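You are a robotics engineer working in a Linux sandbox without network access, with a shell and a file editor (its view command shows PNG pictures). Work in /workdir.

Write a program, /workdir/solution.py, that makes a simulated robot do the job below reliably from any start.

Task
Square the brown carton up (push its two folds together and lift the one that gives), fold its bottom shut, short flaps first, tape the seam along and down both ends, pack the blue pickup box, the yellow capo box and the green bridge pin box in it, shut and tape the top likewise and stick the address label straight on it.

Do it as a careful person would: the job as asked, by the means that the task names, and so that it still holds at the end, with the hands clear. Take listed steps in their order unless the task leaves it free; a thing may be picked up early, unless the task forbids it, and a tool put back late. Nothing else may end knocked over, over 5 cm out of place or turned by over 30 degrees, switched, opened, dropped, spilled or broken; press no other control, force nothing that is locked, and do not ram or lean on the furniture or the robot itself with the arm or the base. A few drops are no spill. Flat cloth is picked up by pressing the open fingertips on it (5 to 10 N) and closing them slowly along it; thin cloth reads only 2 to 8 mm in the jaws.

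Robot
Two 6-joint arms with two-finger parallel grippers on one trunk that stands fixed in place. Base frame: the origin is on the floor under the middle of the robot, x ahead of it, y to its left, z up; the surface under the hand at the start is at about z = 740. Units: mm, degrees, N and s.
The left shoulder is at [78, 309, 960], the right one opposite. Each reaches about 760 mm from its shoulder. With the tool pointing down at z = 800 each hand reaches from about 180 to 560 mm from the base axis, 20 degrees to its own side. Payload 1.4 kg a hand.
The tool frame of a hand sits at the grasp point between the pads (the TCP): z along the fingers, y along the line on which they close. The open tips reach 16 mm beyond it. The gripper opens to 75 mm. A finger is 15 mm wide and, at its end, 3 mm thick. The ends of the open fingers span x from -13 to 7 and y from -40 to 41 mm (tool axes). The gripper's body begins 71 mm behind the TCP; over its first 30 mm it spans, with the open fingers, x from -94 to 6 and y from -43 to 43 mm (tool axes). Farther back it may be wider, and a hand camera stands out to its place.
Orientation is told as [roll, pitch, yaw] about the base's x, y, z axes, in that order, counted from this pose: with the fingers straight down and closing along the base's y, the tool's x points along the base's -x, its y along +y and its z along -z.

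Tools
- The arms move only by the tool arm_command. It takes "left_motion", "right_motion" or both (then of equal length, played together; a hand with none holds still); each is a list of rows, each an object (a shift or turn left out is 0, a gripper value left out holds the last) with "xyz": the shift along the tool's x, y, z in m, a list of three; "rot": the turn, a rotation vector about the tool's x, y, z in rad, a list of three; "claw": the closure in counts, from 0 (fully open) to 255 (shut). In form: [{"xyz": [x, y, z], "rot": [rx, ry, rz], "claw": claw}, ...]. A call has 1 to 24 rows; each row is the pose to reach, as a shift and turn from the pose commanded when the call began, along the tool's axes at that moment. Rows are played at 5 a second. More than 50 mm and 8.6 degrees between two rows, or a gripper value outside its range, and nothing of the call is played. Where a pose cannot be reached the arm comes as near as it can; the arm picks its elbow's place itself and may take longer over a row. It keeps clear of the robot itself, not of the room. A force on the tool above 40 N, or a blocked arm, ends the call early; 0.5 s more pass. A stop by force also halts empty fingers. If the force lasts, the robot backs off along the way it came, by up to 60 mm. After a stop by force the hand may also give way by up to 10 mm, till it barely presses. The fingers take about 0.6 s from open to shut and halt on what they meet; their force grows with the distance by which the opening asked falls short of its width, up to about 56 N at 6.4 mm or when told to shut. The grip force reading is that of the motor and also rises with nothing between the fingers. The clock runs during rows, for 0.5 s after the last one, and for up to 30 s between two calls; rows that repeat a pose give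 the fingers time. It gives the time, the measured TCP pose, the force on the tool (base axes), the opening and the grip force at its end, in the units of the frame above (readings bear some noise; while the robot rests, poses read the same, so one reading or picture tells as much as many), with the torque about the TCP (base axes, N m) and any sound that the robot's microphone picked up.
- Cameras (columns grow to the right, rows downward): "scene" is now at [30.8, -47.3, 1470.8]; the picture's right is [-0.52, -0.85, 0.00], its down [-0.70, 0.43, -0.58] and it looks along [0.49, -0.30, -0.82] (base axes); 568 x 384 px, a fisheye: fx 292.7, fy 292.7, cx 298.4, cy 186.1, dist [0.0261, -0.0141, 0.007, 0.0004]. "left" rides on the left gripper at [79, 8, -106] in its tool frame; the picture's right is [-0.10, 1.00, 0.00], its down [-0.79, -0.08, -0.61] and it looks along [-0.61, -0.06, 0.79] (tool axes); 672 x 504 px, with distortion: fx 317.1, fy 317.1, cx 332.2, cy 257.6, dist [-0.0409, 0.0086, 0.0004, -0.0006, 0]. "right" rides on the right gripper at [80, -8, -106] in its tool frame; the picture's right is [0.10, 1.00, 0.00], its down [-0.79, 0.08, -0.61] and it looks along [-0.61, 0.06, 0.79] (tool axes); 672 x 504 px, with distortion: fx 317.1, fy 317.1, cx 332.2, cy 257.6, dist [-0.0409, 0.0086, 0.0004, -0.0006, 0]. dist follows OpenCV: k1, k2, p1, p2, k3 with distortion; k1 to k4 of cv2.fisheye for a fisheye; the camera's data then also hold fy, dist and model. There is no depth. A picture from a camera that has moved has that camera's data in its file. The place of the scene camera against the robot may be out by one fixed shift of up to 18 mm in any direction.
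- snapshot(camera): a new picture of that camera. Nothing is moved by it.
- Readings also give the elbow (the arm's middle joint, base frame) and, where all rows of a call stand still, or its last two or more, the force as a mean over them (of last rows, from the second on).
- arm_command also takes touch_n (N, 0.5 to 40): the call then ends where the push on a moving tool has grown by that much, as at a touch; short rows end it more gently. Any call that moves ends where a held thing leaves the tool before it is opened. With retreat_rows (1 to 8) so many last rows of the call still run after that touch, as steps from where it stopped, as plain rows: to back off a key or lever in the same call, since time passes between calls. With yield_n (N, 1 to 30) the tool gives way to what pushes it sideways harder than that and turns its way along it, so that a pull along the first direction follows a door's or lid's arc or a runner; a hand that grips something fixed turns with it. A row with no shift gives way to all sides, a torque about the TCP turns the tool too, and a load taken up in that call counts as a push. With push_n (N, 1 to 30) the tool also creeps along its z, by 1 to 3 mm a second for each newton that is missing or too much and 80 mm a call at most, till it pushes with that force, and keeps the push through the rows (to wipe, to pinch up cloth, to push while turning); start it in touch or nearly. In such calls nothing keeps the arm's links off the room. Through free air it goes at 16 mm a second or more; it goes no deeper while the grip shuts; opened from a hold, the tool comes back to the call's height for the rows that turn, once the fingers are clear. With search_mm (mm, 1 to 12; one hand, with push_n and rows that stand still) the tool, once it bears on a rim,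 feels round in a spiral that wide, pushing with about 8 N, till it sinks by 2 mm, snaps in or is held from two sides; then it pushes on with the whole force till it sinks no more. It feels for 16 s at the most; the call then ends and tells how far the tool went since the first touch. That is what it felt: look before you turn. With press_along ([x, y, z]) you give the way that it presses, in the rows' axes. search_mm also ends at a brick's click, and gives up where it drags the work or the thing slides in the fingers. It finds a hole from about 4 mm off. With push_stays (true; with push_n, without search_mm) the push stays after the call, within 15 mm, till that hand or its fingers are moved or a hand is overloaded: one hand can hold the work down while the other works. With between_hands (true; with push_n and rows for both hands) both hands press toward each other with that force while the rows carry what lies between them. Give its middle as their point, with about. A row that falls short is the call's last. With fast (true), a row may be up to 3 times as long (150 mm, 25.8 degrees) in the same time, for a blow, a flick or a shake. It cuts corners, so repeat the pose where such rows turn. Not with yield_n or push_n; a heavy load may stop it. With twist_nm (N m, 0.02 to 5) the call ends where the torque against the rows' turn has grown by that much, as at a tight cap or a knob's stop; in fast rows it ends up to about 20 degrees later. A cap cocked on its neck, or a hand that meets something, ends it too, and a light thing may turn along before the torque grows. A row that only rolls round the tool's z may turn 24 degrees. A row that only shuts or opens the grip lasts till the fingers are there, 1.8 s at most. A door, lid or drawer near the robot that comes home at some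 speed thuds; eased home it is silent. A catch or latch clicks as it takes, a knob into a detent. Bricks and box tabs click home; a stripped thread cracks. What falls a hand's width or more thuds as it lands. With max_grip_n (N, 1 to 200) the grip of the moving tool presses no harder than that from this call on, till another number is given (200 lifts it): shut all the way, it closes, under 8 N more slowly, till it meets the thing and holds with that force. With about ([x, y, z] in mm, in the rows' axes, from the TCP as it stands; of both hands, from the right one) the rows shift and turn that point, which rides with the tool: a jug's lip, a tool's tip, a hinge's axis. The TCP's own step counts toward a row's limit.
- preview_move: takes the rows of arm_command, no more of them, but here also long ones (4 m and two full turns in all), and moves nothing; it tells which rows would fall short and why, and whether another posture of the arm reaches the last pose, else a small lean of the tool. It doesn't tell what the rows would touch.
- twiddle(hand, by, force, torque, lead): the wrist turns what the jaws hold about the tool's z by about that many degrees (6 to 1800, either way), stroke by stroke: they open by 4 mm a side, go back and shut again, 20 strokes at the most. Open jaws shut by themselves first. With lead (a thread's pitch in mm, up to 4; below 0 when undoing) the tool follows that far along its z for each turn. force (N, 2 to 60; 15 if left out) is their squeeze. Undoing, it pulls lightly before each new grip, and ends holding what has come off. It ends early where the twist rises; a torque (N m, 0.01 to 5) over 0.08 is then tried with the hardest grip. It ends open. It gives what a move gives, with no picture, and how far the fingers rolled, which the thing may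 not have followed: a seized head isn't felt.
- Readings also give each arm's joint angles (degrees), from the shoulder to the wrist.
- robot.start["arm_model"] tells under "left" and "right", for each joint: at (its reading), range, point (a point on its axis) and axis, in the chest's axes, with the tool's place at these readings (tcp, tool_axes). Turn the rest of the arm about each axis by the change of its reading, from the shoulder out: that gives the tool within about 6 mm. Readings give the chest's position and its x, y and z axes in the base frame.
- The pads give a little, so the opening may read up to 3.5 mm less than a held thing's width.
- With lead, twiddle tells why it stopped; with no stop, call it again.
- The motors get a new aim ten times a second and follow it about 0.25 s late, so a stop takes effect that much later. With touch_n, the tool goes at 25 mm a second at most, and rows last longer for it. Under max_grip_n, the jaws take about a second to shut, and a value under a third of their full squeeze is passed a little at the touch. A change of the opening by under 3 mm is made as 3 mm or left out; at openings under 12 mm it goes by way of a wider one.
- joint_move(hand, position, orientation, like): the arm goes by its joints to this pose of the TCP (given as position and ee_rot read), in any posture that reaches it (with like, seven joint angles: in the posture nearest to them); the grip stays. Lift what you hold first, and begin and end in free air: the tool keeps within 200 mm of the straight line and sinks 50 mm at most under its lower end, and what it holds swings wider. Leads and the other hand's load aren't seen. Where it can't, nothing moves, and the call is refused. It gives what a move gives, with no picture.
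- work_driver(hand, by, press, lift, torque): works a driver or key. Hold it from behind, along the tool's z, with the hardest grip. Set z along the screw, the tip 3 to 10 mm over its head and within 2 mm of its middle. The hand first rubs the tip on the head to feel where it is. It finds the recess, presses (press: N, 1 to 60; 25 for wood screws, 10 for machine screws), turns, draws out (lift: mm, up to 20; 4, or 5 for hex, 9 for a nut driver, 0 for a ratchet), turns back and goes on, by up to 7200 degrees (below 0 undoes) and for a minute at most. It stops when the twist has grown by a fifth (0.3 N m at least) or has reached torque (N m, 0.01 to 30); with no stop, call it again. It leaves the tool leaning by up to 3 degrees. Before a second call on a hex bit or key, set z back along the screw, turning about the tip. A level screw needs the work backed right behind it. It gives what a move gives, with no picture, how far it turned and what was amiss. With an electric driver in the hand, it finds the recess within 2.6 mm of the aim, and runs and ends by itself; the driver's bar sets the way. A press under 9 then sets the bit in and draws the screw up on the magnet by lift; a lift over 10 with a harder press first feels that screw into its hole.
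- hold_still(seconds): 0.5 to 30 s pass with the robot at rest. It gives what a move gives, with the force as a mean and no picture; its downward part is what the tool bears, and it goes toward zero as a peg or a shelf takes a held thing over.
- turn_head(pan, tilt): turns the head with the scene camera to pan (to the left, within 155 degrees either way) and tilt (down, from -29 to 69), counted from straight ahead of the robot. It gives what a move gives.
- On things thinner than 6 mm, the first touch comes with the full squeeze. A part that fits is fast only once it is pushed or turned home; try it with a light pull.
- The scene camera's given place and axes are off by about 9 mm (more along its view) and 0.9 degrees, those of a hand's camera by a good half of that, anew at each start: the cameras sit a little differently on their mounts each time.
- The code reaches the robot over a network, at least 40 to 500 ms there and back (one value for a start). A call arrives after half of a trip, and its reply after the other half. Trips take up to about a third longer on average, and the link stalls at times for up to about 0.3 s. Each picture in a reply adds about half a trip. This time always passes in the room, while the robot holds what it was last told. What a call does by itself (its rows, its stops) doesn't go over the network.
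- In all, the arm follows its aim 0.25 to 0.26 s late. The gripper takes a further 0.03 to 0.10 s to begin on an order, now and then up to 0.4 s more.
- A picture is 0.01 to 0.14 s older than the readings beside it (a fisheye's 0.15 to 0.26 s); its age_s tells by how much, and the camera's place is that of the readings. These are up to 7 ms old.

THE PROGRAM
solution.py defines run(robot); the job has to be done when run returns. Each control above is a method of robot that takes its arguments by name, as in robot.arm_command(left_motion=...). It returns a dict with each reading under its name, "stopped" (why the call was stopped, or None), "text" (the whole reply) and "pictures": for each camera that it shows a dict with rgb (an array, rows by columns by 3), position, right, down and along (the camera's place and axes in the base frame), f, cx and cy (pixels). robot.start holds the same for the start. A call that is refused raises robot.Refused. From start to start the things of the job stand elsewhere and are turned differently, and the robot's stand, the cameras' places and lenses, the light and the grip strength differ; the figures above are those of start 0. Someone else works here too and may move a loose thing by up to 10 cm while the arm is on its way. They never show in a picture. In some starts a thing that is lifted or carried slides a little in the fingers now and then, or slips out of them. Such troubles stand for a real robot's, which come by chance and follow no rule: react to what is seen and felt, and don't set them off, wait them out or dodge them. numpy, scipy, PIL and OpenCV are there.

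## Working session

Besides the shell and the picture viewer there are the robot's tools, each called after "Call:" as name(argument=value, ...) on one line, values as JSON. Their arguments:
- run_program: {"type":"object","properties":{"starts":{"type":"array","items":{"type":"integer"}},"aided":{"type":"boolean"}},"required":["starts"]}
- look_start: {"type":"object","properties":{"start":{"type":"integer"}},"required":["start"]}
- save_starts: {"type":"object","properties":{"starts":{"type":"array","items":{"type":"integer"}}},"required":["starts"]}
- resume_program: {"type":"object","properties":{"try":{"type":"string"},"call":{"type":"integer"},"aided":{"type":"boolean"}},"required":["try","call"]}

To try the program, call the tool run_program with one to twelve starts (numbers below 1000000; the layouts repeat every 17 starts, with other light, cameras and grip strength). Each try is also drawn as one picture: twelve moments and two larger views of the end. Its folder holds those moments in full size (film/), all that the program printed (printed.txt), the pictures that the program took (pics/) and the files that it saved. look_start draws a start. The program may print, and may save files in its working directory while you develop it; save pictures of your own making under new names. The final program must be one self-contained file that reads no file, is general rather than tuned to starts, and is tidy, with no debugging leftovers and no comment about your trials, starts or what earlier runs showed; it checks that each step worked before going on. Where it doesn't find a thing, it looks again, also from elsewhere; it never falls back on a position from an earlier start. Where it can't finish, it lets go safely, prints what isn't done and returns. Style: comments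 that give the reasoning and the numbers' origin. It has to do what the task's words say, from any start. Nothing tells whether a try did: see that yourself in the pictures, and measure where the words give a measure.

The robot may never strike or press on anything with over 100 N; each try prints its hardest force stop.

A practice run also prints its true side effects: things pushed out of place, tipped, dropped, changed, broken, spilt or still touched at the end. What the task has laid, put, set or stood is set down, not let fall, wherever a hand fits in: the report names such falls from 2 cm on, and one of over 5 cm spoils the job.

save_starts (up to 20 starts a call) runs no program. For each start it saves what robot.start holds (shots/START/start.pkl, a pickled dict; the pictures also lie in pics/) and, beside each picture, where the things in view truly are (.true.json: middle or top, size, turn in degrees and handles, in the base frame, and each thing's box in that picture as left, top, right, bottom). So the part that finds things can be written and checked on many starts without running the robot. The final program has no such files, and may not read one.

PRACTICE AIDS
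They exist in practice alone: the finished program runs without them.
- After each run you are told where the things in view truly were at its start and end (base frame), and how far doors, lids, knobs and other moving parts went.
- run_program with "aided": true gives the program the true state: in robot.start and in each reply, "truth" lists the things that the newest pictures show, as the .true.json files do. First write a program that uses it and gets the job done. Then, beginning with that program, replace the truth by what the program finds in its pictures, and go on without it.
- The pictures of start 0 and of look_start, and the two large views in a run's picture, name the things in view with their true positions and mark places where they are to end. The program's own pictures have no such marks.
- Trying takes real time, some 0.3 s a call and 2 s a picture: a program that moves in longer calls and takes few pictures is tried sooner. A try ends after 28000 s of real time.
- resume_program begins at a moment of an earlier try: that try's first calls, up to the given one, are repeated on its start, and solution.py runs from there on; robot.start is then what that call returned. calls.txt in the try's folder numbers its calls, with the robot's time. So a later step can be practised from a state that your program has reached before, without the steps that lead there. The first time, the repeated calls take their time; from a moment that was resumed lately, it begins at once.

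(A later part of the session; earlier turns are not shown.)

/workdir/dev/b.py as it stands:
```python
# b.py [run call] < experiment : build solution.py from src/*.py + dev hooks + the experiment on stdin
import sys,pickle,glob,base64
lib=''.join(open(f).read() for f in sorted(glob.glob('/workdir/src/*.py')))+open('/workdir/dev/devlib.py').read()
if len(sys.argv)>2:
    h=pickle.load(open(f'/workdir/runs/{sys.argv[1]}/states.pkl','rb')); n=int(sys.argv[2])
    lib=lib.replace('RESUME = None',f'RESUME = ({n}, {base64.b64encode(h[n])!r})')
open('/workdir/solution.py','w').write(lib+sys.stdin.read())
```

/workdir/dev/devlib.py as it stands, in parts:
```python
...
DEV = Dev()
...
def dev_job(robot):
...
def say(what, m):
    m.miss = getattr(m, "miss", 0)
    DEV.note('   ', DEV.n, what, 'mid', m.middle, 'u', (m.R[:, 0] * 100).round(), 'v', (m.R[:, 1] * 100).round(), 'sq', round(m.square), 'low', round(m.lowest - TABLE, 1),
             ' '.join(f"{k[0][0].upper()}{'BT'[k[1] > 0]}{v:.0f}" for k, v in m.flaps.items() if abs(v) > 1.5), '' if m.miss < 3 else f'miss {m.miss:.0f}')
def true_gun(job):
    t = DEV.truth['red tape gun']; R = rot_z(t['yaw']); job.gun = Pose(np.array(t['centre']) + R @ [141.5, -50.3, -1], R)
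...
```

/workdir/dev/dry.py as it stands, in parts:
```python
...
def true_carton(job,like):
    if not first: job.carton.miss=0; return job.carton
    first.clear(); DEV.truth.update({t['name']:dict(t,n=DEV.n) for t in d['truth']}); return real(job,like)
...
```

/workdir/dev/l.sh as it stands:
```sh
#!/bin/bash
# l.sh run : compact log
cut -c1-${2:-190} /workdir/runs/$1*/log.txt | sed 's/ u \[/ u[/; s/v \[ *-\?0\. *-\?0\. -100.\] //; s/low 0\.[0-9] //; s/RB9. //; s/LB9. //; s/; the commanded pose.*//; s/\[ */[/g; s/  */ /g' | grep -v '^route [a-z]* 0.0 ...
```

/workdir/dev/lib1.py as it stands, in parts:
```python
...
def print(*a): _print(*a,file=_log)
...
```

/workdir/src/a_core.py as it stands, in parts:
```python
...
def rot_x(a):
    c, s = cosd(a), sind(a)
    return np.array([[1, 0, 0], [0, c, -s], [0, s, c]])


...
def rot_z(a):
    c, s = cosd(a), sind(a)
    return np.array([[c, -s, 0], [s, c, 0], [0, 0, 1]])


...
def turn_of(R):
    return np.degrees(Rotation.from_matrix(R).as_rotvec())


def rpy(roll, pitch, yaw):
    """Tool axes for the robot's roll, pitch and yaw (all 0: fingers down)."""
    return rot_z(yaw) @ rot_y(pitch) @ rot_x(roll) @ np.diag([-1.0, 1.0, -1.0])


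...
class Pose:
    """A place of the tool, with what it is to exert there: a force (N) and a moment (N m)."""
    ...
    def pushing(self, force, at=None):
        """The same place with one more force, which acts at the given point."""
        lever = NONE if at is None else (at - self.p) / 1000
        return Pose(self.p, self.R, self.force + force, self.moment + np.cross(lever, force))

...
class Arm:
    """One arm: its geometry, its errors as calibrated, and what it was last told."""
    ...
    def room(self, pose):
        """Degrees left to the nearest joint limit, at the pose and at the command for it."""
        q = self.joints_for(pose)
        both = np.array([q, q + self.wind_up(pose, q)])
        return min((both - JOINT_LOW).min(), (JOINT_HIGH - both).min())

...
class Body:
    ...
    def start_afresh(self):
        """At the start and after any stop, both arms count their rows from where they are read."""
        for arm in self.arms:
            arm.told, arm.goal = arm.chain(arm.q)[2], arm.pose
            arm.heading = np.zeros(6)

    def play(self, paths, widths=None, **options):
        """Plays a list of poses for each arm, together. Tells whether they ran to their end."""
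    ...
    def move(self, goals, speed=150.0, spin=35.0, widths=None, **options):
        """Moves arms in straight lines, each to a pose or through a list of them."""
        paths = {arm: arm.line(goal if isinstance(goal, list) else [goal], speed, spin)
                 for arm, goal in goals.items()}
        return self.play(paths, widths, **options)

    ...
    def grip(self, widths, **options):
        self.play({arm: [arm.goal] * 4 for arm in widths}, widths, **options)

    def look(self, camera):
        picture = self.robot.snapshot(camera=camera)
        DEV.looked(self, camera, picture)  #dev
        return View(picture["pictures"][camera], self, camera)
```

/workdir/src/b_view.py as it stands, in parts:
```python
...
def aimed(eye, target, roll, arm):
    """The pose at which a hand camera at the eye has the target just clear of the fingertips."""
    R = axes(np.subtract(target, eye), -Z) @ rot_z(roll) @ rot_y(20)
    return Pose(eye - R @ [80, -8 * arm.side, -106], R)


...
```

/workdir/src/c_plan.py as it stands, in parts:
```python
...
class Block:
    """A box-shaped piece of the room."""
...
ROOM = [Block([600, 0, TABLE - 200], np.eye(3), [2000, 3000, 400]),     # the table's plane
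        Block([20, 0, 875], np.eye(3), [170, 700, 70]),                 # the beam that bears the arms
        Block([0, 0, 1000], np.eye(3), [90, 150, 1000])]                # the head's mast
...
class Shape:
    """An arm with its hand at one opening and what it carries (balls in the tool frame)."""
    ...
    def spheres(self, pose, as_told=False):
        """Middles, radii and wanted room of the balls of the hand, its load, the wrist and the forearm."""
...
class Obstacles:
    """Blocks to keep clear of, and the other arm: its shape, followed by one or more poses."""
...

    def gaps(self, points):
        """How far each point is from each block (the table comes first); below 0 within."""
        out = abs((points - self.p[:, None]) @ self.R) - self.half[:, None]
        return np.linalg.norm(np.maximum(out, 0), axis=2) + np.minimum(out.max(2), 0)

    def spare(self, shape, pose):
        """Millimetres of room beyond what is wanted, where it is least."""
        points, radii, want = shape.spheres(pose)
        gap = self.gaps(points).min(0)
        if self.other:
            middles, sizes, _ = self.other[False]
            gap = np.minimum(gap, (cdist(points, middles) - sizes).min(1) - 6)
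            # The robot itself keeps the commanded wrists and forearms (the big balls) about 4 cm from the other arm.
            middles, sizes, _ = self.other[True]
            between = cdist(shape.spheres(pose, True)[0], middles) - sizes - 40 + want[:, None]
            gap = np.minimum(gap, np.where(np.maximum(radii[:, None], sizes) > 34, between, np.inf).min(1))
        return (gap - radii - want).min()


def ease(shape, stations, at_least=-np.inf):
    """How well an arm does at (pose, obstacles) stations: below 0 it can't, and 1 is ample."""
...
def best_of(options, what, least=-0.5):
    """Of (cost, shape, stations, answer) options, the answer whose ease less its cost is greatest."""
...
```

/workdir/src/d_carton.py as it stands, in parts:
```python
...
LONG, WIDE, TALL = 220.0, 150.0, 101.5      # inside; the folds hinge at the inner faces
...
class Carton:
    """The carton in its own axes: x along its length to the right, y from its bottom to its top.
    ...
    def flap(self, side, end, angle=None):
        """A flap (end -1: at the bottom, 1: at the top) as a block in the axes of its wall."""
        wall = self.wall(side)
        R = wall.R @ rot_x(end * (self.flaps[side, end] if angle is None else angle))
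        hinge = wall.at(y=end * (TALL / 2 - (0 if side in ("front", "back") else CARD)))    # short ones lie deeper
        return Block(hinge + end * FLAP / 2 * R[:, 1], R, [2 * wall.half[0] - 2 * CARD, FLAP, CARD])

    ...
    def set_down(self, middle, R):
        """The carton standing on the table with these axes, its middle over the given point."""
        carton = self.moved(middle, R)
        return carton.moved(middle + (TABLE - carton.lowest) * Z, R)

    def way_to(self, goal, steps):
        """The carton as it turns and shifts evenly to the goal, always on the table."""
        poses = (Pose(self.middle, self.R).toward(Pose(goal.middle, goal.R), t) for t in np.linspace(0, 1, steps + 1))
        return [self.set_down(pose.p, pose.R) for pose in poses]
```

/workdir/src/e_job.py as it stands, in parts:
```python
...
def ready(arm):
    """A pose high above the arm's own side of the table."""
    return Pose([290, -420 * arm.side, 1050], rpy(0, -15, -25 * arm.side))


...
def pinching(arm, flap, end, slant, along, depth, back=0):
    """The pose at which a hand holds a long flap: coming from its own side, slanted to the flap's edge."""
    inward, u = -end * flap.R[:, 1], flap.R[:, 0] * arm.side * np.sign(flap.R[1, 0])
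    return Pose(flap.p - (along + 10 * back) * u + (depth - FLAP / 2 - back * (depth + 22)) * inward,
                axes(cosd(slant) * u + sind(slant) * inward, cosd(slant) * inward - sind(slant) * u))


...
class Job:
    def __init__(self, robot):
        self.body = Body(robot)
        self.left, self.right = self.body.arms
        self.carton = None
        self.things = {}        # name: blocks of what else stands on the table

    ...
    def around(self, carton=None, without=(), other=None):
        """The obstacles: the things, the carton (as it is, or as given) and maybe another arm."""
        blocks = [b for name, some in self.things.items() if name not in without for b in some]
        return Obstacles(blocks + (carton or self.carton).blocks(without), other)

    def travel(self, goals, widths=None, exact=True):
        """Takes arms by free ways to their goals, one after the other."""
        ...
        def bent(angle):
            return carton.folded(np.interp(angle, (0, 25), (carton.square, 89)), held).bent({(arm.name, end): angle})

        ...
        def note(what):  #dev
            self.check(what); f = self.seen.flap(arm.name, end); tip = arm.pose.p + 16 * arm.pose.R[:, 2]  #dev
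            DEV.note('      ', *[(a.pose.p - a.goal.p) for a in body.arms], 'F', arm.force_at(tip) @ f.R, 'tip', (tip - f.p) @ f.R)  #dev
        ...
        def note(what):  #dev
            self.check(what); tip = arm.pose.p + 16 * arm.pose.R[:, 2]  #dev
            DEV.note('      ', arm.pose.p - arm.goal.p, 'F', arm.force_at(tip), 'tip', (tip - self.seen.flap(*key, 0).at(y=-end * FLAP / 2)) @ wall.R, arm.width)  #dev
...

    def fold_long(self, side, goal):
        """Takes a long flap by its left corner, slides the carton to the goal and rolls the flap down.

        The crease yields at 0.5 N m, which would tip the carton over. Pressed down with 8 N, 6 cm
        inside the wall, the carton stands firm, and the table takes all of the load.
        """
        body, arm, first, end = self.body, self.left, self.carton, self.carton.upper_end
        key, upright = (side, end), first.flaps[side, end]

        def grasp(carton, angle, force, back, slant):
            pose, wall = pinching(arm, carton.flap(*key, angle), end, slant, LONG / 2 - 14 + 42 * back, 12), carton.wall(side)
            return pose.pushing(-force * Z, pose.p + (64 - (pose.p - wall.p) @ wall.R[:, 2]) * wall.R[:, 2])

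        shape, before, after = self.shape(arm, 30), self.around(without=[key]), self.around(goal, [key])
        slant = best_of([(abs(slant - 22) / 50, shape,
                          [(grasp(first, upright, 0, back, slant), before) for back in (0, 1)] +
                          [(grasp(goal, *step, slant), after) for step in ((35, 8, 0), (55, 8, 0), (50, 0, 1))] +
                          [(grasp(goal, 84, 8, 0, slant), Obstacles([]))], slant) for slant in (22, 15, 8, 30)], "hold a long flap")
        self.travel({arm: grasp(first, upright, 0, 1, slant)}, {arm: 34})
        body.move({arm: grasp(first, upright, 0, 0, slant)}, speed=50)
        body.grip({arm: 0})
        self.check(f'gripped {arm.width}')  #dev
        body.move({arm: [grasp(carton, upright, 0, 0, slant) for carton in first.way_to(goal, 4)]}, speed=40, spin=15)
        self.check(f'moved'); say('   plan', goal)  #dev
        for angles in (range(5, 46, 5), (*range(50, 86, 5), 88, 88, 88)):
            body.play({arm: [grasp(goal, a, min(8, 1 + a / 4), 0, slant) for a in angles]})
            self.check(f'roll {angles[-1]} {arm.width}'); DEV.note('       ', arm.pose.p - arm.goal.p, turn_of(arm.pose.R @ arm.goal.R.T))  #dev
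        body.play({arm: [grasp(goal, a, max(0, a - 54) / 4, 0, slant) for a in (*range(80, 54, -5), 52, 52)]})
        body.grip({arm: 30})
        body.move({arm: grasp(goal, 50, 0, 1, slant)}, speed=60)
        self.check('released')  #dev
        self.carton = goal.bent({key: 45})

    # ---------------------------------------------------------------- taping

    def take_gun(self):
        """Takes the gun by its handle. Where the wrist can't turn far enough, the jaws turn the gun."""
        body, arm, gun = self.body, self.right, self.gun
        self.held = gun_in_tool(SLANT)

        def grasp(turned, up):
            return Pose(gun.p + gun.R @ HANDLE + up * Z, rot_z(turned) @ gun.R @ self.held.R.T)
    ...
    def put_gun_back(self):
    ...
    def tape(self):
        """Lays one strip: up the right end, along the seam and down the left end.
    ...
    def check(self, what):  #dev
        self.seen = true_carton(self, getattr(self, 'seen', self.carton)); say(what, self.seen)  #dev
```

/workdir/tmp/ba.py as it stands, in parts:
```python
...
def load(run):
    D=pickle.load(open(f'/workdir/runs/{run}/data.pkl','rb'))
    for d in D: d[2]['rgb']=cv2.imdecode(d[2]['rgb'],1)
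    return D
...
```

```bash
cd /workdir && dev/l.sh 081 | cut -c1-260 | grep -v '^choose.* 1.0 '
```

```text
56 [918, 870, 833, 793, 762] every row is in reach
60 [918, 870, 833, 793, 762] every row is in reach
64 [918, 870, 833, 793, 762] every row is in reach
68 [918, 870, 833, 793, 762] every row is in reach
74 [918, 870, 833, 793, 762] right hand would fall short: row 3, 4, 5 (row 3: the arm would meet the robot's body; short by 23.0 mm and 2.0 degrees; no clear posture reaches the last pose fr
80 [918, 870, 833, 793, 762] right hand would fall short: row 2, 3, 4, 5 (row 2: the arm would meet the robot's body; short by 14.0 mm and 1.0 degrees; no clear posture reaches the last pose
 457 held mid [429.9 -199. 792.5] u[28. -96. 0.] v [0. 0. 100.] sq 87 low -0.2 FB90 BB90 
 465 46 mid [430.9 -197.8 792.3] u[27. -96. -0.] v [0. -0. 100.] sq 87 low -0.4 FB90 RT50 BB90 
 [-1.5 -0.5 -3.2] [-8.3 -0.4 -3.9] F [-1. 1.3 3.8] tip [68.3 23.7 -3.9]
 467 98 mid [437.1 -193.8 792.3] u[28. -96. -0.] v [0. -0. 100.] sq 87 low -0.5 FB90 RT109 BB90 
 [3.6 3.5 -4.1] [-22.7 -5. -9.2] F [-2.2 -0.1 2.5] tip [22.7 23.8 -7.3]
 469 wiggled mid [437.1 -193.8 792.3] u[28. -96. -0.] v [0. -0. 100.] sq 87 low -0.5 FB90 RT112 BB90 
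 [3. 3.1 -3.7] [-18.6 -2.7 -9.4] F [-1.6 0.3 2. ] tip [17.7 25.3 -7. ]
 471 148 mid [437. -193.3 792.2] u[28. -96. -0.] v [-0. -0. 100.] sq 87 low -0.5 FB90 RT154 BB90 
 [4.8 6.2 -5. ] [0.1 -7.6 -1.7] F [0. 0.1 3.1] tip [26.3 19.5 -4.3]
 474 released mid [436.8 -193.3 792.3] u[28. -96. -0.] v [0. -0. 100.] sq 87 low -0.3 FB90 RT83 BB90 
 479 folded mid [436.9 -193.4 792.2] u[28. -96. 0.] v [0. 0. 100.] sq 87 low -0.5 FB90 RT83 BB90 
 489 held mid [431.5 -198.1 792.4] u[24. -97. 0.] v [0. 0. 100.] sq 87 low -0.3 FB90 RT83 BB90 
choose fold a short flap 0.3 -0.03 [35, 0, 90] station 3/8 other0 48 ([-82. -33. -82.] r14 at [388. -221. 997.]) other1 63 (2 r14 at [388. -221. 997.]) room 56 q [50. 42. 76. 27. 76. 40
 494 46 mid [431.4 -198. 792.3] u[24. -97. -0.] v [0. 0. 100.] sq 87 low -0.2 FB90 RT83 BB90 LT49 
 [1.4 -3. -3.8] [-0. 1.1 -1.5] F [-0.2 -0.8 2.1] tip [-72.2 25.6 0.1]
 496 98 mid [431.5 -197.9 792.1] u[24. -97. 0.] v [0. 0. 100.] sq 87 low -0.5 FB90 RT83 BB90 LT114 
 [-11.8 3.9 -15.3] [1.7 -0.8 -1.4] F [0.8 -0.9 2.6] tip [-27.9 21.3 -7.9]
 498 wiggled mid [431.5 -197.9 792.2] u[24. -97. 0.] v [0. 0. 100.] sq 87 low -0.4 FB90 RT83 BB90 LT128 
 [-7.8 14.2 -19.4] [2.2 -2.2 -1.4] F [-0.2 -0.3 2.5] tip [-14.2 15.8 -8.8]
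 500 148 mid [431.5 -197.9 792.2] u[24. -97. 0.] v [-0. 0. 100.] sq 87 low -0.6 FB90 RT83 BB90 LT156 
 [2.1 8.3 -7.4] [2.2 -3.5 -1.2] F [-1. -0.9 4.5] tip [-2.8 26.9 -10. ]
 503 released mid [431.5 -198. 792.2] u[24. -97. 0.] v [-0. 0. 100.] sq 87 low -0.3 FB90 RT83 BB90 LT87 
 508 folded mid [431.3 -197.8 792.2] u[25. -97. -0.] v [0. 0. 100.] sq 87 low -0.5 FB90 RT83 BB90 LT87 
 516 down mid [431.5 -197.9 792.2] u[24. -97. 0.] v [-0. 0. 100.] sq 87 low -0.4 FB90 RT83 BB90 LT134 
 [-6.8 -2.1 -8.6] F [0.3 -0.2 -1.3] tip [-45.9 -38.2 21.1] 51.6
 518 pinch mid [431.5 -199.2 792.1] u[24. -97. 0.] v [-0. 0. 100.] sq 87 low -0.5 FB90 RT83 BB90 LT142 
 [-6.3 -2.2 -8.4] F [0.2 -0.2 0.6] tip [-45.8 -38. 18. ] 36.0
 520 pinch mid [432.2 -203.5 792.1] u[22. -97. 0.] v [-0. 0. 100.] sq 87 low -0.7 FB90 RT83 BB90 LT165 
 [-4.1 -4.3 -8. ] F [-0.1 0.2 1.1] tip [-45.5 -37.4 5.3] 15.2
 523 creased mid [432. -203. 792.2] u[22. -98. -0.] v [-0. -0. 100.] sq 87 low -0.4 FB90 RT83 BB90 LT93 
 [-0. 0.3 -0.7] F [-0.2 -0. 0.8] tip [-40. 39.5 15.3] 52.0
 529 down mid [432. -202.9 792.2] u[22. -98. -0.] v [-0. -0. 100.] sq 87 low -0.5 FB90 RT130 BB90 LT93 
 [-5.2 -0.9 -8.2] F [0.4 0.2 -2.5] tip [37.4 -37.9 21.7] 52.0
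 531 pinch mid [428.4 -195. 792.2] u[23. -97. -0.] v [0. -0. 100.] sq 87 low -0.5 FB90 RT141 BB90 LT93 
 [-5.3 1. -7.9] F [0.4 -0.2 -0.7] tip [36.9 -37.5 13. ] 36.0
 533 pinch mid [427.5 -194.3 792.7] u[25. -97. 0.] v [0. 0. 100.] sq 87 low -0.0 FB90 RT164 BB90 LT93 
 [-4.3 1.3 -7.1] F [0.3 -0.3 0. ] tip [37.5 -37.5 1.1] 14.4
 536 creased mid [427.6 -195.3 792.4] u[25. -97. 0.] v [-0. -0. 100.] sq 87 low -0.3 FB90 RT92 BB90 LT93 
 [1.4 0.9 1.4] F [0.4 -0.2 -1.1] tip [31.4 41.4 12.9] 52.4
choose hold a long flap 0.57 0.57 
 543 gripped 2.4 mid [429.4 -195.2 792.4] u[25. -97. 0.] v [-0. 0. 100.] sq 87 low -0.2 FB90 RT90 BB90 LT93 
 545 moved mid [448.1 -219.3 793.2] u[54. -84. 1.] v [-0. 1. 100.] sq 87 low -0.1 FB90 FT2 RT90 BB90 LT93 
 545 plan mid [430. -232. 792.5] u[53. -85. 0.] v [0. 0. 100.] sq 89 FB90 RT88 BB90 LT88 
 547 roll 45 2.4 mid [446.4 -217. 792.9] u[56. -83. 0.] v [-0. 0. 100.] sq 87 low -0.2 FB90 FT47 RT90 BB90 LT93 
 [6.6 7.7 -6. ] [0.8 -0.9 1.2]
548 TEXT ["left hand out of reach, approached as far as the arm can: row 6 (row 6: the arm would meet the robot's body; short by 7.0 mm and 7.0 degrees)"]
 549 roll 88 2.4 mid [443.9 -215.8 792.1] u[56. -83. 0.] v [-0. 0. 100.] sq 87 low -0.5 FB90 FT70 RT90 BB90 LT93 
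 [0. 0. 0.] [0. 0. 0.]
550 TEXT ["left hand out of reach, approached as far as the arm can: row 1 (row 1: the arm would meet the robot's body; short by 36.0 mm and 7.0 degrees)"]
551 TEXT ["left hand out of reach, approached as far as the arm can: row 1 (row 1: the arm would meet the robot's body; short by 13.0 mm and 0.0 degrees)"]
 553 released mid [440.5 -191.1 792.2] u[71. -70. -0.] v [0. -0. 100.] sq 87 low -0.4 FB90 FT62 RT90 BB90 LT94 
choose hold a long flap 0.14 -0.14 station 5/6 room 2 q [46. 58. 117. -86. 71. 85.] gap 50.2 block 0 [600. 0. 540.] ball [7. 48. -62. 0.]
 562 gripped 0.0 mid [384.1 -228.3 792.3] u[97. -26. -0.] v [0. -0. 100.] sq 87 low -0.5 FB90 FT38 RT90 BB90 LT93 
 564 moved mid [384.1 -228.3 792.3] u[97. -26. -0.] v [0. -0. 100.] sq 87 low -0.5 FB90 FT38 RT90 BB90 LT93 
 564 plan mid [430. -232. 792.5] u[53. -85. 0.] v [0. 0. 100.] sq 89 FB90 FT45 RT88 BB90 LT88 
 566 roll 45 0.0 mid [386.2 -192.4 792.3] u[86. -51. 0.] v [0. 0. 100.] sq 87 low -0.5 FB90 FT87 RT90 BB90 LT93 
 [-32.2 6.8 -31.4] [5.3 1.9 -3.9]
 568 roll 88 0.0 mid [397.8 -201.9 792.3] u[84. -55. 0.] v [0. 0. 100.] sq 87 low -0.6 FB90 FT62 RT90 BB90 LT93 
 [-18.3 7. 36.9] [-2.8 -4.5 -2.6]
 572 released mid [401.3 -193.6 792.2] u[81. -59. -0.] v [0. 0. 100.] sq 87 low -0.4 FB90 FT62 RT90 BB90 LT93 
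dry turned 2
 597 shut mid [397. -101.2 792.2] u[-33. -94. 0.] v [0. 0. 100.] sq 87 low -0.5 FB90 FT90 RT91 BB90 LT93 
 [-15.3 22.3 -4.2] [0.6 -1.2 -14.6] 18.4
 604 roll [-187. -5. 2.] mid [397.1 -101. 792.3] u[-33. -94. -0.] v [0. -0. 100.] sq 87 low -0.4 FB90 FT90 RT91 BB90 LT93 
 roller [175.9 -7.6 -148.6] err [-14.9 -5.8 24.1] F [0.6 -1.2 0.7] w 22.0 [-16. 21.5 -4.1]
 606 roll [-187. -5. 2.] mid [397.1 -101. 792.3] u[-33. -94. -0.] v [0. -0. 100.] sq 87 low -0.4 FB90 FT90 RT91 BB90 LT93 
 roller [159.4 -5.9 -130.8] err [-13.9 -3.9 19.9] F [1.5 0.7 1. ] w 22.0 [-15.2 22.1 -4.1]
 608 roll [-187. -5. 2.] mid [397.1 -101. 792.3] u[-33. -94. -0.] v [0. -0. 100.] sq 87 low -0.4 FB90 FT90 RT91 BB90 LT93 
 roller [145.3 -4.5 -110.5] err [-12.9 -2.6 21.2] F [1.1 1.1 0.7] w 22.0 [-16.2 22.1 -4.7]
 610 roll [-187. -5. 2.] mid [397.1 -101. 792.3] u[-33. -94. -0.] v [0. -0. 100.] sq 87 low -0.4 FB90 FT90 RT91 BB90 LT93 
 roller [128.8 -2.6 -93.5] err [-14. -0.6 19. ] F [2.2 1.1 1.1] w 22.0 [-16.3 22.1 -4.7]
 612 roll [-187. -5. 2.] mid [397.1 -101. 792.3] u[-33. -94. -0.] v [0. -0. 100.] sq 87 low -0.4 FB90 FT90 RT91 BB90 LT93 
 roller [119.9 -3. -83.3] err [-8.1 -1. 10.7] F [1.7 1.9 1.9] w 22.0 [-16. 22. -4.7]
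```

```bash
cd /workdir
cat > tmp/e82.py <<'EOF'
import re
def run(robot):
    job = dev_job(robot); DEV.quiet=True; b=job.body; L,R=b.arms
    job.carton=Carton([385,-229,743.5],rot_z(-84),2)
    for a in b.arms: a.offset,a.shift=np.zeros(6),np.zeros(3)
    b.start_afresh(); job.travel({R:Pose([330,-150,950],rpy(0,0,0))},{R:0},exact=False)
    def probe(P,Q):
        o=R.told
        t=b.robot.preview_move(right_motion=[{'xyz':(o.R.T@(p.p-o.p)/1000).tolist(),'rot':np.radians(turn_of(o.R.T@p.R)).tolist()} for p in (P,Q)])['text']
        m=re.search(r'row (\d): (.*?); short by ([\d.]+) mm',t)
        if not m: return '   ok   '
        return f"{m[1]}{m[2][-4:]}{Q.p[0]+float(m[3]):4.0f}"
    for name,Rm in (('cam+y',rpy(0,0,-90)),('cam-y',rpy(0,0,90)),('cam-x',rpy(0,0,0))):
        DEV.note(name)
        for y in (-60,0,60,120):
            DEV.note(y,*[probe(Pose([300,y,z],Rm),Pose([x,y,z],Rm)) for z,x in ((700,110),(760,110),(800,110),(840,110),(880,110),(920,110),(960,110))])
EOF
python3 dev/b.py < tmp/e82.py
```

```text
(no output)
```

Call:
run_program(starts=[11], aided=true)

```text
start 11: the program ran to its end; ended at 31 s after 88 calls; force stops 0; side effects: none; picture: runs/082_start11/film.png
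truly, at the start (base frame, mm): brown carton middle [386.0, -157.0, 742.0], turned -86.0 degrees; blue pickup box middle [261.0, 81.0, 758.0], turned 111.0 degrees; brown carton inside top [342.0, -160.0, 818.0], turned -86.0 degrees; yellow capo box middle [411.0, 72.0, 754.0], turned 136.0 degrees; green bridge pin box middle [453.0, 190.0, 753.0], turned 128.0 degrees; address label middle [584.0, 97.0, 815.0], turned -85.0 degrees; knurled brass nut middle [256.0, 400.0, 756.0], turned -90.0 degrees; chrome dome knob middle [310.0, 410.0, 749.0], turned -90.0 degrees; knurled brass nut middle [256.0, 350.0, 756.0], turned -90.0 degrees; new potentiometer middle [363.0, 417.0, 758.0], turned -90.0 degrees; chrome dome knob middle [310.0, 350.0, 749.0], turned -90.0 degrees; nut rail middle [256.0, 350.0, 747.0], turned -90.0 degrees; brown carton left bottom flap middle [299.0, -128.0, 748.0], turned to 0.0 degrees (shut 90.0, open 0.0); brown carton front bottom flap middle [298.0, -163.0, 742.0], turned to 0.0 degrees (shut 90.0, open 0.0); new potentiometer middle [363.0, 349.0, 758.0], turned -90.0 degrees; knurled brass nut middle [256.0, 300.0, 756.0], turned -90.0 degrees
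truly, at the end (base frame, mm): brown carton middle [386.0, -157.0, 742.0], turned -86.0 degrees; blue pickup box middle [261.0, 81.0, 758.0], turned 111.0 degrees; brown carton inside top [342.0, -160.0, 818.0], turned -86.0 degrees; yellow capo box middle [411.0, 72.0, 754.0], turned 136.0 degrees; green bridge pin box middle [453.0, 190.0, 753.0], turned 128.0 degrees; address label middle [584.0, 97.0, 815.0], turned -85.0 degrees; brown carton left bottom flap middle [299.0, -128.0, 748.0], turned to 0.0 degrees (shut 90.0, open 0.0); brown carton front bottom flap middle [298.0, -163.0, 742.0], turned to 0.0 degrees (shut 90.0, open 0.0); brown carton left wall middle [384.0, -122.0, 748.0], turned to 2.0 degrees (shut 90.0, open 0.0); brown carton left top flap middle [469.0, -117.0, 748.0], turned to 0.0 degrees (shut 90.0, open 0.0); brown carton front top flap middle [475.0, -152.0, 742.0], turned to 0.0 degrees (shut 90.0, open 0.0); brown carton back bottom flap middle [307.0, -313.0, 751.0], turned to 0.0 degrees (shut 90.0, open 0.0); brown carton back wall middle [396.0, -307.0, 751.0], turned to 178.0 degrees (shut 90.0, open 0.0); brown carton back top flap middle [485.0, -301.0, 751.0], turned to 0.0 degrees (shut 90.0, open 0.0); knurled brass nut middle [256.0, 400.0, 756.0], turned -90.0 degrees; knurled brass nut middle [256.0, 350.0, 756.0], turned -90.0 degrees
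truly, parts that move: brown carton left bottom flap turns from 90 (shut) to 0 (open) degrees: 0 at the start, 0 to 0 on the way, 0 at the end; brown carton front bottom flap turns from 90 (shut) to 0 (open) degrees: 0 at the start, 0 to 0 on the way, 0 at the end; brown carton back bottom flap turns from 90 (shut) to 0 (open) degrees: 0 at the start, 0 to 0 on the way, 0 at the end; brown carton left wall turns from 90 (shut) to 0 (open) degrees: 2 at the start, 2 to 2 on the way, 2 at the end; brown carton left top flap turns from 90 (shut) to 0 (open) degrees: 0 at the start, 0 to 0 on the way, 0 at the end; brown carton front top flap turns from 90 (shut) to 0 (open) degrees: 0 at the start, 0 to 0 on the way, 0 at the end; brown carton back wall turns from 90 (shut) to 0 (open) degrees: 178 at the start, 178 to 178 on the way, 178 at the end; brown carton back top flap turns from 90 (shut) to 0 (open) degrees: 0 at the start, 0 to 0 on the way, 0 at the end
```

```bash
cd /workdir && cat runs/082_start11/log.txt
```

```text
2 l goal [ 90. 560. 950.] err [-0.1  0.   1.6] [ 0.   0.3 -0.1] F [0. 0. 0.] [0.5, -0.8, 0.5] w 75.2
2 r goal [  90. -560.  950.] err [0.2 3.2 1.1] [ 0.4 -0.2 -0.1] F [0. 0. 0.] [0.2, -2.4, 0.0] w 75.2
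route right 0.0 18 [13 13] 
cam+y
-60 1der) 134 1der) 129 1der) 126 1der) 124 1der) 122 1der) 120 1der) 120
0 1der) 154 1der) 147 1der) 143 1der) 139 1der) 137 1der) 135 1der) 135
60 1der) 176 1der) 168 1der) 163 1der) 159 1der) 156 1der) 155 1der) 154
120 1der) 199 1der) 190 1der) 185 1der) 181 1der) 178 1der) 177 1der) 176
cam-y
-60 2body 186 2body 200 2body 195 2body 169 2body 161    ok       ok   
0 2body 186 2body 201 2body 195 2body 169 2body 161    ok       ok   
60 2body 185 2body 201 2body 195 2body 169 2body 161    ok    1der) 124
120 2body 185 2body 199 2body 193 2body 169 1der) 126 1der) 159 1der) 194
cam-x
-60 2body 263 2body 251 2body 168 2body 166 2body 166    ok       ok   
0 2body 263 2body 251 2body 166 2body 167 2body 167    ok       ok   
60 2body 261 2body 250 2body 166 2body 166 2body 166    ok       ok   
120 2body 261 2body 250 2body 165 2body 165 2body 165 1der) 129 1der) 167
```

```bash
cd /workdir
python3 - <<'EOF'
p='src/c_plan.py'; s=open(p).read()
s=s.replace("Block([20, 0, 875], np.eye(3), [170, 700, 70]),                 # the beam that bears the arms","Block([20, 0, 790], np.eye(3), [254, 760, 204]),                # the deck that bears the arms")
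s=s.replace('''        gap = self.gaps(points).min(0)
        if self.other:''','''        gap = self.gaps(points).min(0)
        # The robot itself keeps its commanded poses off its deck...
        told = shape.spheres(pose, True)[0] if pose.force.any() or shape.arm.weight else points
        gap = np.minimum(gap, self.gaps(told, slice(1, 2))[0] + want - 10)
        if self.other:''')
s=s.replace("# The robot itself keeps the commanded wrists and forearms (the big balls) about 4 cm from the other arm.","# ...and the commanded wrists and forearms (the big balls) about 4 cm from the other arm.")
s=s.replace("cdist(shape.spheres(pose, True)[0], middles)","cdist(told, middles)")
s=s.replace('''    def gaps(self, points):''','''    def gaps(self, points, which=slice(None)):''').replace("abs((points - self.p[:, None]) @ self.R) - self.half[:, None]\n        return","abs((points - self.p[which, None]) @ self.R[which]) - self.half[which, None]\n        return")
open(p,'w').write(s)
p='src/e_job.py'; s=open(p).read()
old=s[s.index("    def fold_long("):s.index("    # ---------------------------------------------------------------- taping")]
new='''    def fold_long(self, side, goal):
        """Takes a long flap by its left corner and rolls it down; then slides the carton by it to the goal.

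        The crease yields at 0.5 N m, which would tip the carton over. Pressed down with 8 N, 6 cm
        inside the wall, the carton stands firm, and the table takes all of the load.
        """
        body, arm, first, end = self.body, self.left, self.carton, self.carton.upper_end
        key, upright = (side, end), first.flaps[side, end]

        def grasp(carton, angle, force, back, slant):
            pose, wall = pinching(arm, carton.flap(*key, angle), end, slant, LONG / 2 - 14 + 42 * back, 12), carton.wall(side)
            return pose.pushing(-force * Z, pose.p + (64 - (pose.p - wall.p) @ wall.R[:, 2]) * wall.R[:, 2])

        shape, before, after = self.shape(arm, 30), self.around(without=[key]), self.around(goal, [key])
        slant = best_of([(abs(slant - 22) / 50, shape,
                          [(grasp(first, *step, slant), before) for step in ((upright, 0, 1), (upright, 0, 0), (35, 8, 0), (55, 8, 0))] +
                          [(grasp(first, 84, 8, 0, slant), Obstacles([]))] + [(grasp(goal, 50, 0, back, slant), after) for back in (0, 1)],
                          slant) for slant in (22, 15, 8, 30)], "hold a long flap")
        self.travel({arm: grasp(first, upright, 0, 1, slant)}, {arm: 34})
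        body.move({arm: grasp(first, upright, 0, 0, slant)}, speed=50)
        body.grip({arm: 0})
        self.check(f'gripped {arm.width}')  #dev
        for angles in (range(5, 46, 5), (*range(50, 86, 5), 88, 88, 88)):
            body.play({arm: [grasp(first, a, min(8, 1 + a / 4), 0, slant) for a in angles]})
            self.check(f'roll {angles[-1]} {arm.width}'); DEV.note('       ', arm.pose.p - arm.goal.p, turn_of(arm.pose.R @ arm.goal.R.T))  #dev
        body.play({arm: [grasp(first, a, max(0, a - 54) / 4, 0, slant) for a in (*range(80, 54, -5), 52, 52)]})
        body.move({arm: [grasp(carton, 52, 0, 0, slant).pushing(self.weight / 3 * Z) for carton in first.way_to(goal, 4)]}, speed=40, spin=15)
        self.check(f'moved'); say('   plan', goal); DEV.note('       ', arm.pose.p - arm.goal.p, turn_of(arm.pose.R @ arm.goal.R.T))  #dev
        body.grip({arm: 30})
        body.move({arm: grasp(goal, 50, 0, 1, slant)}, speed=60)
        self.check('released')  #dev
        self.carton = goal.bent({key: 45})

'''
s=s.replace(old,new).replace("        self.carton = None\n","        self.carton, self.weight = None, 1.0\n"); open(p,'w').write(s)
EOF
cat > tmp/e83.py <<'EOF'
def run(robot):
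    job = dev_job(robot); DEV.quiet=True; b=job.body; L,R=b.arms
    for n in ('blue pickup box','yellow capo box','green bridge pin box'): job.things.pop(n,None)
    job.carton = true_carton(job, Carton([498,-152,792],rot_z(-75)@rot_x(90),88).bent({**{(s,-1):90 for s in Carton.SIDES},('left',1):90,('right',1):90}))
    job.travel({R:ready(R)},exact=False)
    goal=job.carton.set_down(np.array([425,-215,792.]),rot_z(-58)@rot_x(90))
    job.fold_long(goal.far_side,job.carton); job.fold_long(goal.near_side,goal.bent(job.carton.flaps))
    job.travel({L:ready(L)},exact=False); job.carton=true_carton(job,job.carton); true_gun(job)
    job.take_gun(); job.tape(); job.put_gun_back(); job.check('taped')
    job.travel({R:ready(R)},exact=False)
    c=np.array(DEV.truth['address label']['centre'])
    for eye in ([-150,-30,110],[-120,110,30],[-170,0,-10]):
        for roll in (0,30,-30,60,-60,90,-90):
            P=aimed(c+eye,c+[-40,0,0],roll,L)
            if ease(job.shape(L),[(P,job.around())])>0.5: job.travel({L:P}); b.look('left'); break
EOF
dev/dry.py 081_start11 535 < tmp/e83.py | grep -v '^route.*0.0' | grep -v "'right', 4" | tail -22
```

```text
choose hold a long flap -0.11 -0.27  station 4/7  room -1 q [ 56.  55. 126. -89. 101. -83.] gap 35.2 block 1 [ 20.   0. 790.] ball 3
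dry unreachable [(7, 11, array([416. , -95.5, 848.6]), array([ 56.,  56., 125., -90., 101., -84.])), (10, 11, array([415.8, -95.6, 845.3]), array([ 56.,  58., 124., -93., 102., -87.]))]
TROUBLE the left arm cannot reach
```

```bash
cd /workdir && cat > tmp/map1.py <<'EOF'
from off import *
arm=Arm('left'); sh=Shape(arm,3); obs=Obstacles([])
def grasp(carton,key,angle,force,slant):
    pose, wall = pinching(arm, carton.flap(*key, angle), key[1], slant, LONG / 2 - 14, 12), carton.wall(key[0])
    return pose.pushing(-force * Z, pose.p + (64 - (pose.p - wall.p) @ wall.R[:, 2]) * wall.R[:, 2])
for up in (1,):
  for yaw in (-58,-68,-78,-90):
    print('yaw',yaw,'   x=',*[f'{x:13d}' for x in (340,370,400,430,460)])
    for y in (-200,-230,-260,-290):
        s=f'{y:12d}  '
        for x in (340,370,400,430,460):
            c=Carton([0,0,0],rot_z(yaw)@rot_x(90*up),90); c=c.set_down(np.array([x,y,800.]),c.R); o=''
            for side in (c.far_side,c.near_side):
                r=max((min(min(arm.room(grasp(c,(side,up),a,8,sl)),obs.spare(sh,grasp(c,(side,up),a,8,sl))) for a in (35,60,86)),sl) for sl in (8,15,22))
                o+=f'{r[0]:4.0f}/{r[1]:<2d}'
            s+=o
        print(s)
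EOF
dev/py tmp/map1.py
```

```text
yaw -58    x=           340           370           400           430           460
        -200   -35/8  -18/22 -26/8   -0/22 -10/8   13/22   8/8   17/22  15/22  21/22
        -230   -36/8  -20/22 -27/8   -0/22  -8/8   17/22  12/8   20/22  20/22  24/22
        -260   -35/8  -22/22 -28/8   -1/22  -7/8   20/22  16/8   24/22  24/22  28/22
        -290   -37/8  -26/22 -29/8   -0/22  -6/8   24/22  18/8   27/22  29/22  31/22
yaw -68    x=           340           370           400           430           460
        -200   -24/8    4/22  -8/8   15/22   6/15  19/22  11/22  23/22  13/22  28/22
        -230   -25/8    4/22  -6/8   18/22   8/8   22/22  15/22  26/22  18/22  31/22
        -260   -25/8    3/22  -5/8   21/22  13/8   25/22  19/22  29/22  22/22  34/22
        -290   -25/8    3/22  -3/8   25/22  17/8   29/22  24/22  33/22  26/22  33/22
yaw -78    x=           340           370           400           430           460
        -200    -2/8   18/22   3/15  22/22   7/22  22/22  10/22  26/15  14/22  25/15
        -230    -0/8   21/22   7/15  25/22  12/22  25/22  14/22  28/15  17/22  28/15
        -260     1/8   24/22  12/15  28/22  16/22  28/22  18/22  32/15  21/22  31/8 
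        -290     3/8   28/22  15/15  32/22  20/22  31/15  23/22  33/15  26/22  33/15
yaw -90    x=           340           370           400           430           460
        -200     3/22  19/15   6/22  21/8   10/8   22/8   14/8   20/8   18/8   19/8 
        -230     7/22  22/15  10/22  23/8   13/8   25/8   17/8   23/8   21/8   21/8 
        -260    11/22  25/15  14/22  27/8   17/22  28/8   20/8   26/8   24/8   24/8 
        -290    16/22  28/15  18/22  30/8   21/22  31/8   24/8   28/8   28/8   27/8 
```

```bash
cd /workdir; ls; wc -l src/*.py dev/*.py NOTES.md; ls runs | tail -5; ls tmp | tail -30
```

```text
NOTES.md
dev
pics
runs
shots
solution.py
src
start0
tmp
   334 src/a_core.py
   213 src/b_view.py
   161 src/c_plan.py
    90 src/d_carton.py
    47 src/d_gun.py
   617 src/e_job.py
     7 dev/b.py
    11 dev/crop.py
   117 dev/devlib.py
    20 dev/dry.py
    21 dev/kin.py
   196 dev/lib0.py
   199 dev/lib1.py
     7 dev/mk.py
    13 dev/mont.py
    34 dev/off.py
    74 NOTES.md
  2161 total
078_start11
079_start11
080_start11
081_start11
082_start11
geo.py
guard.py
last_exp.py
lay.py
layouts.pkl
m.jpg
m.png
m2.png
m3.png
map1.py
o.png
o1
o2
pk.py
pv.py
run.py
s0big.png
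scan1.py
scenes0.png
scenes1.png
st.py
stab.py
t.py
tape_head.py
tipon.py
top.py
turnplan.py
views.py
wrist.py
x_pivot.py
```

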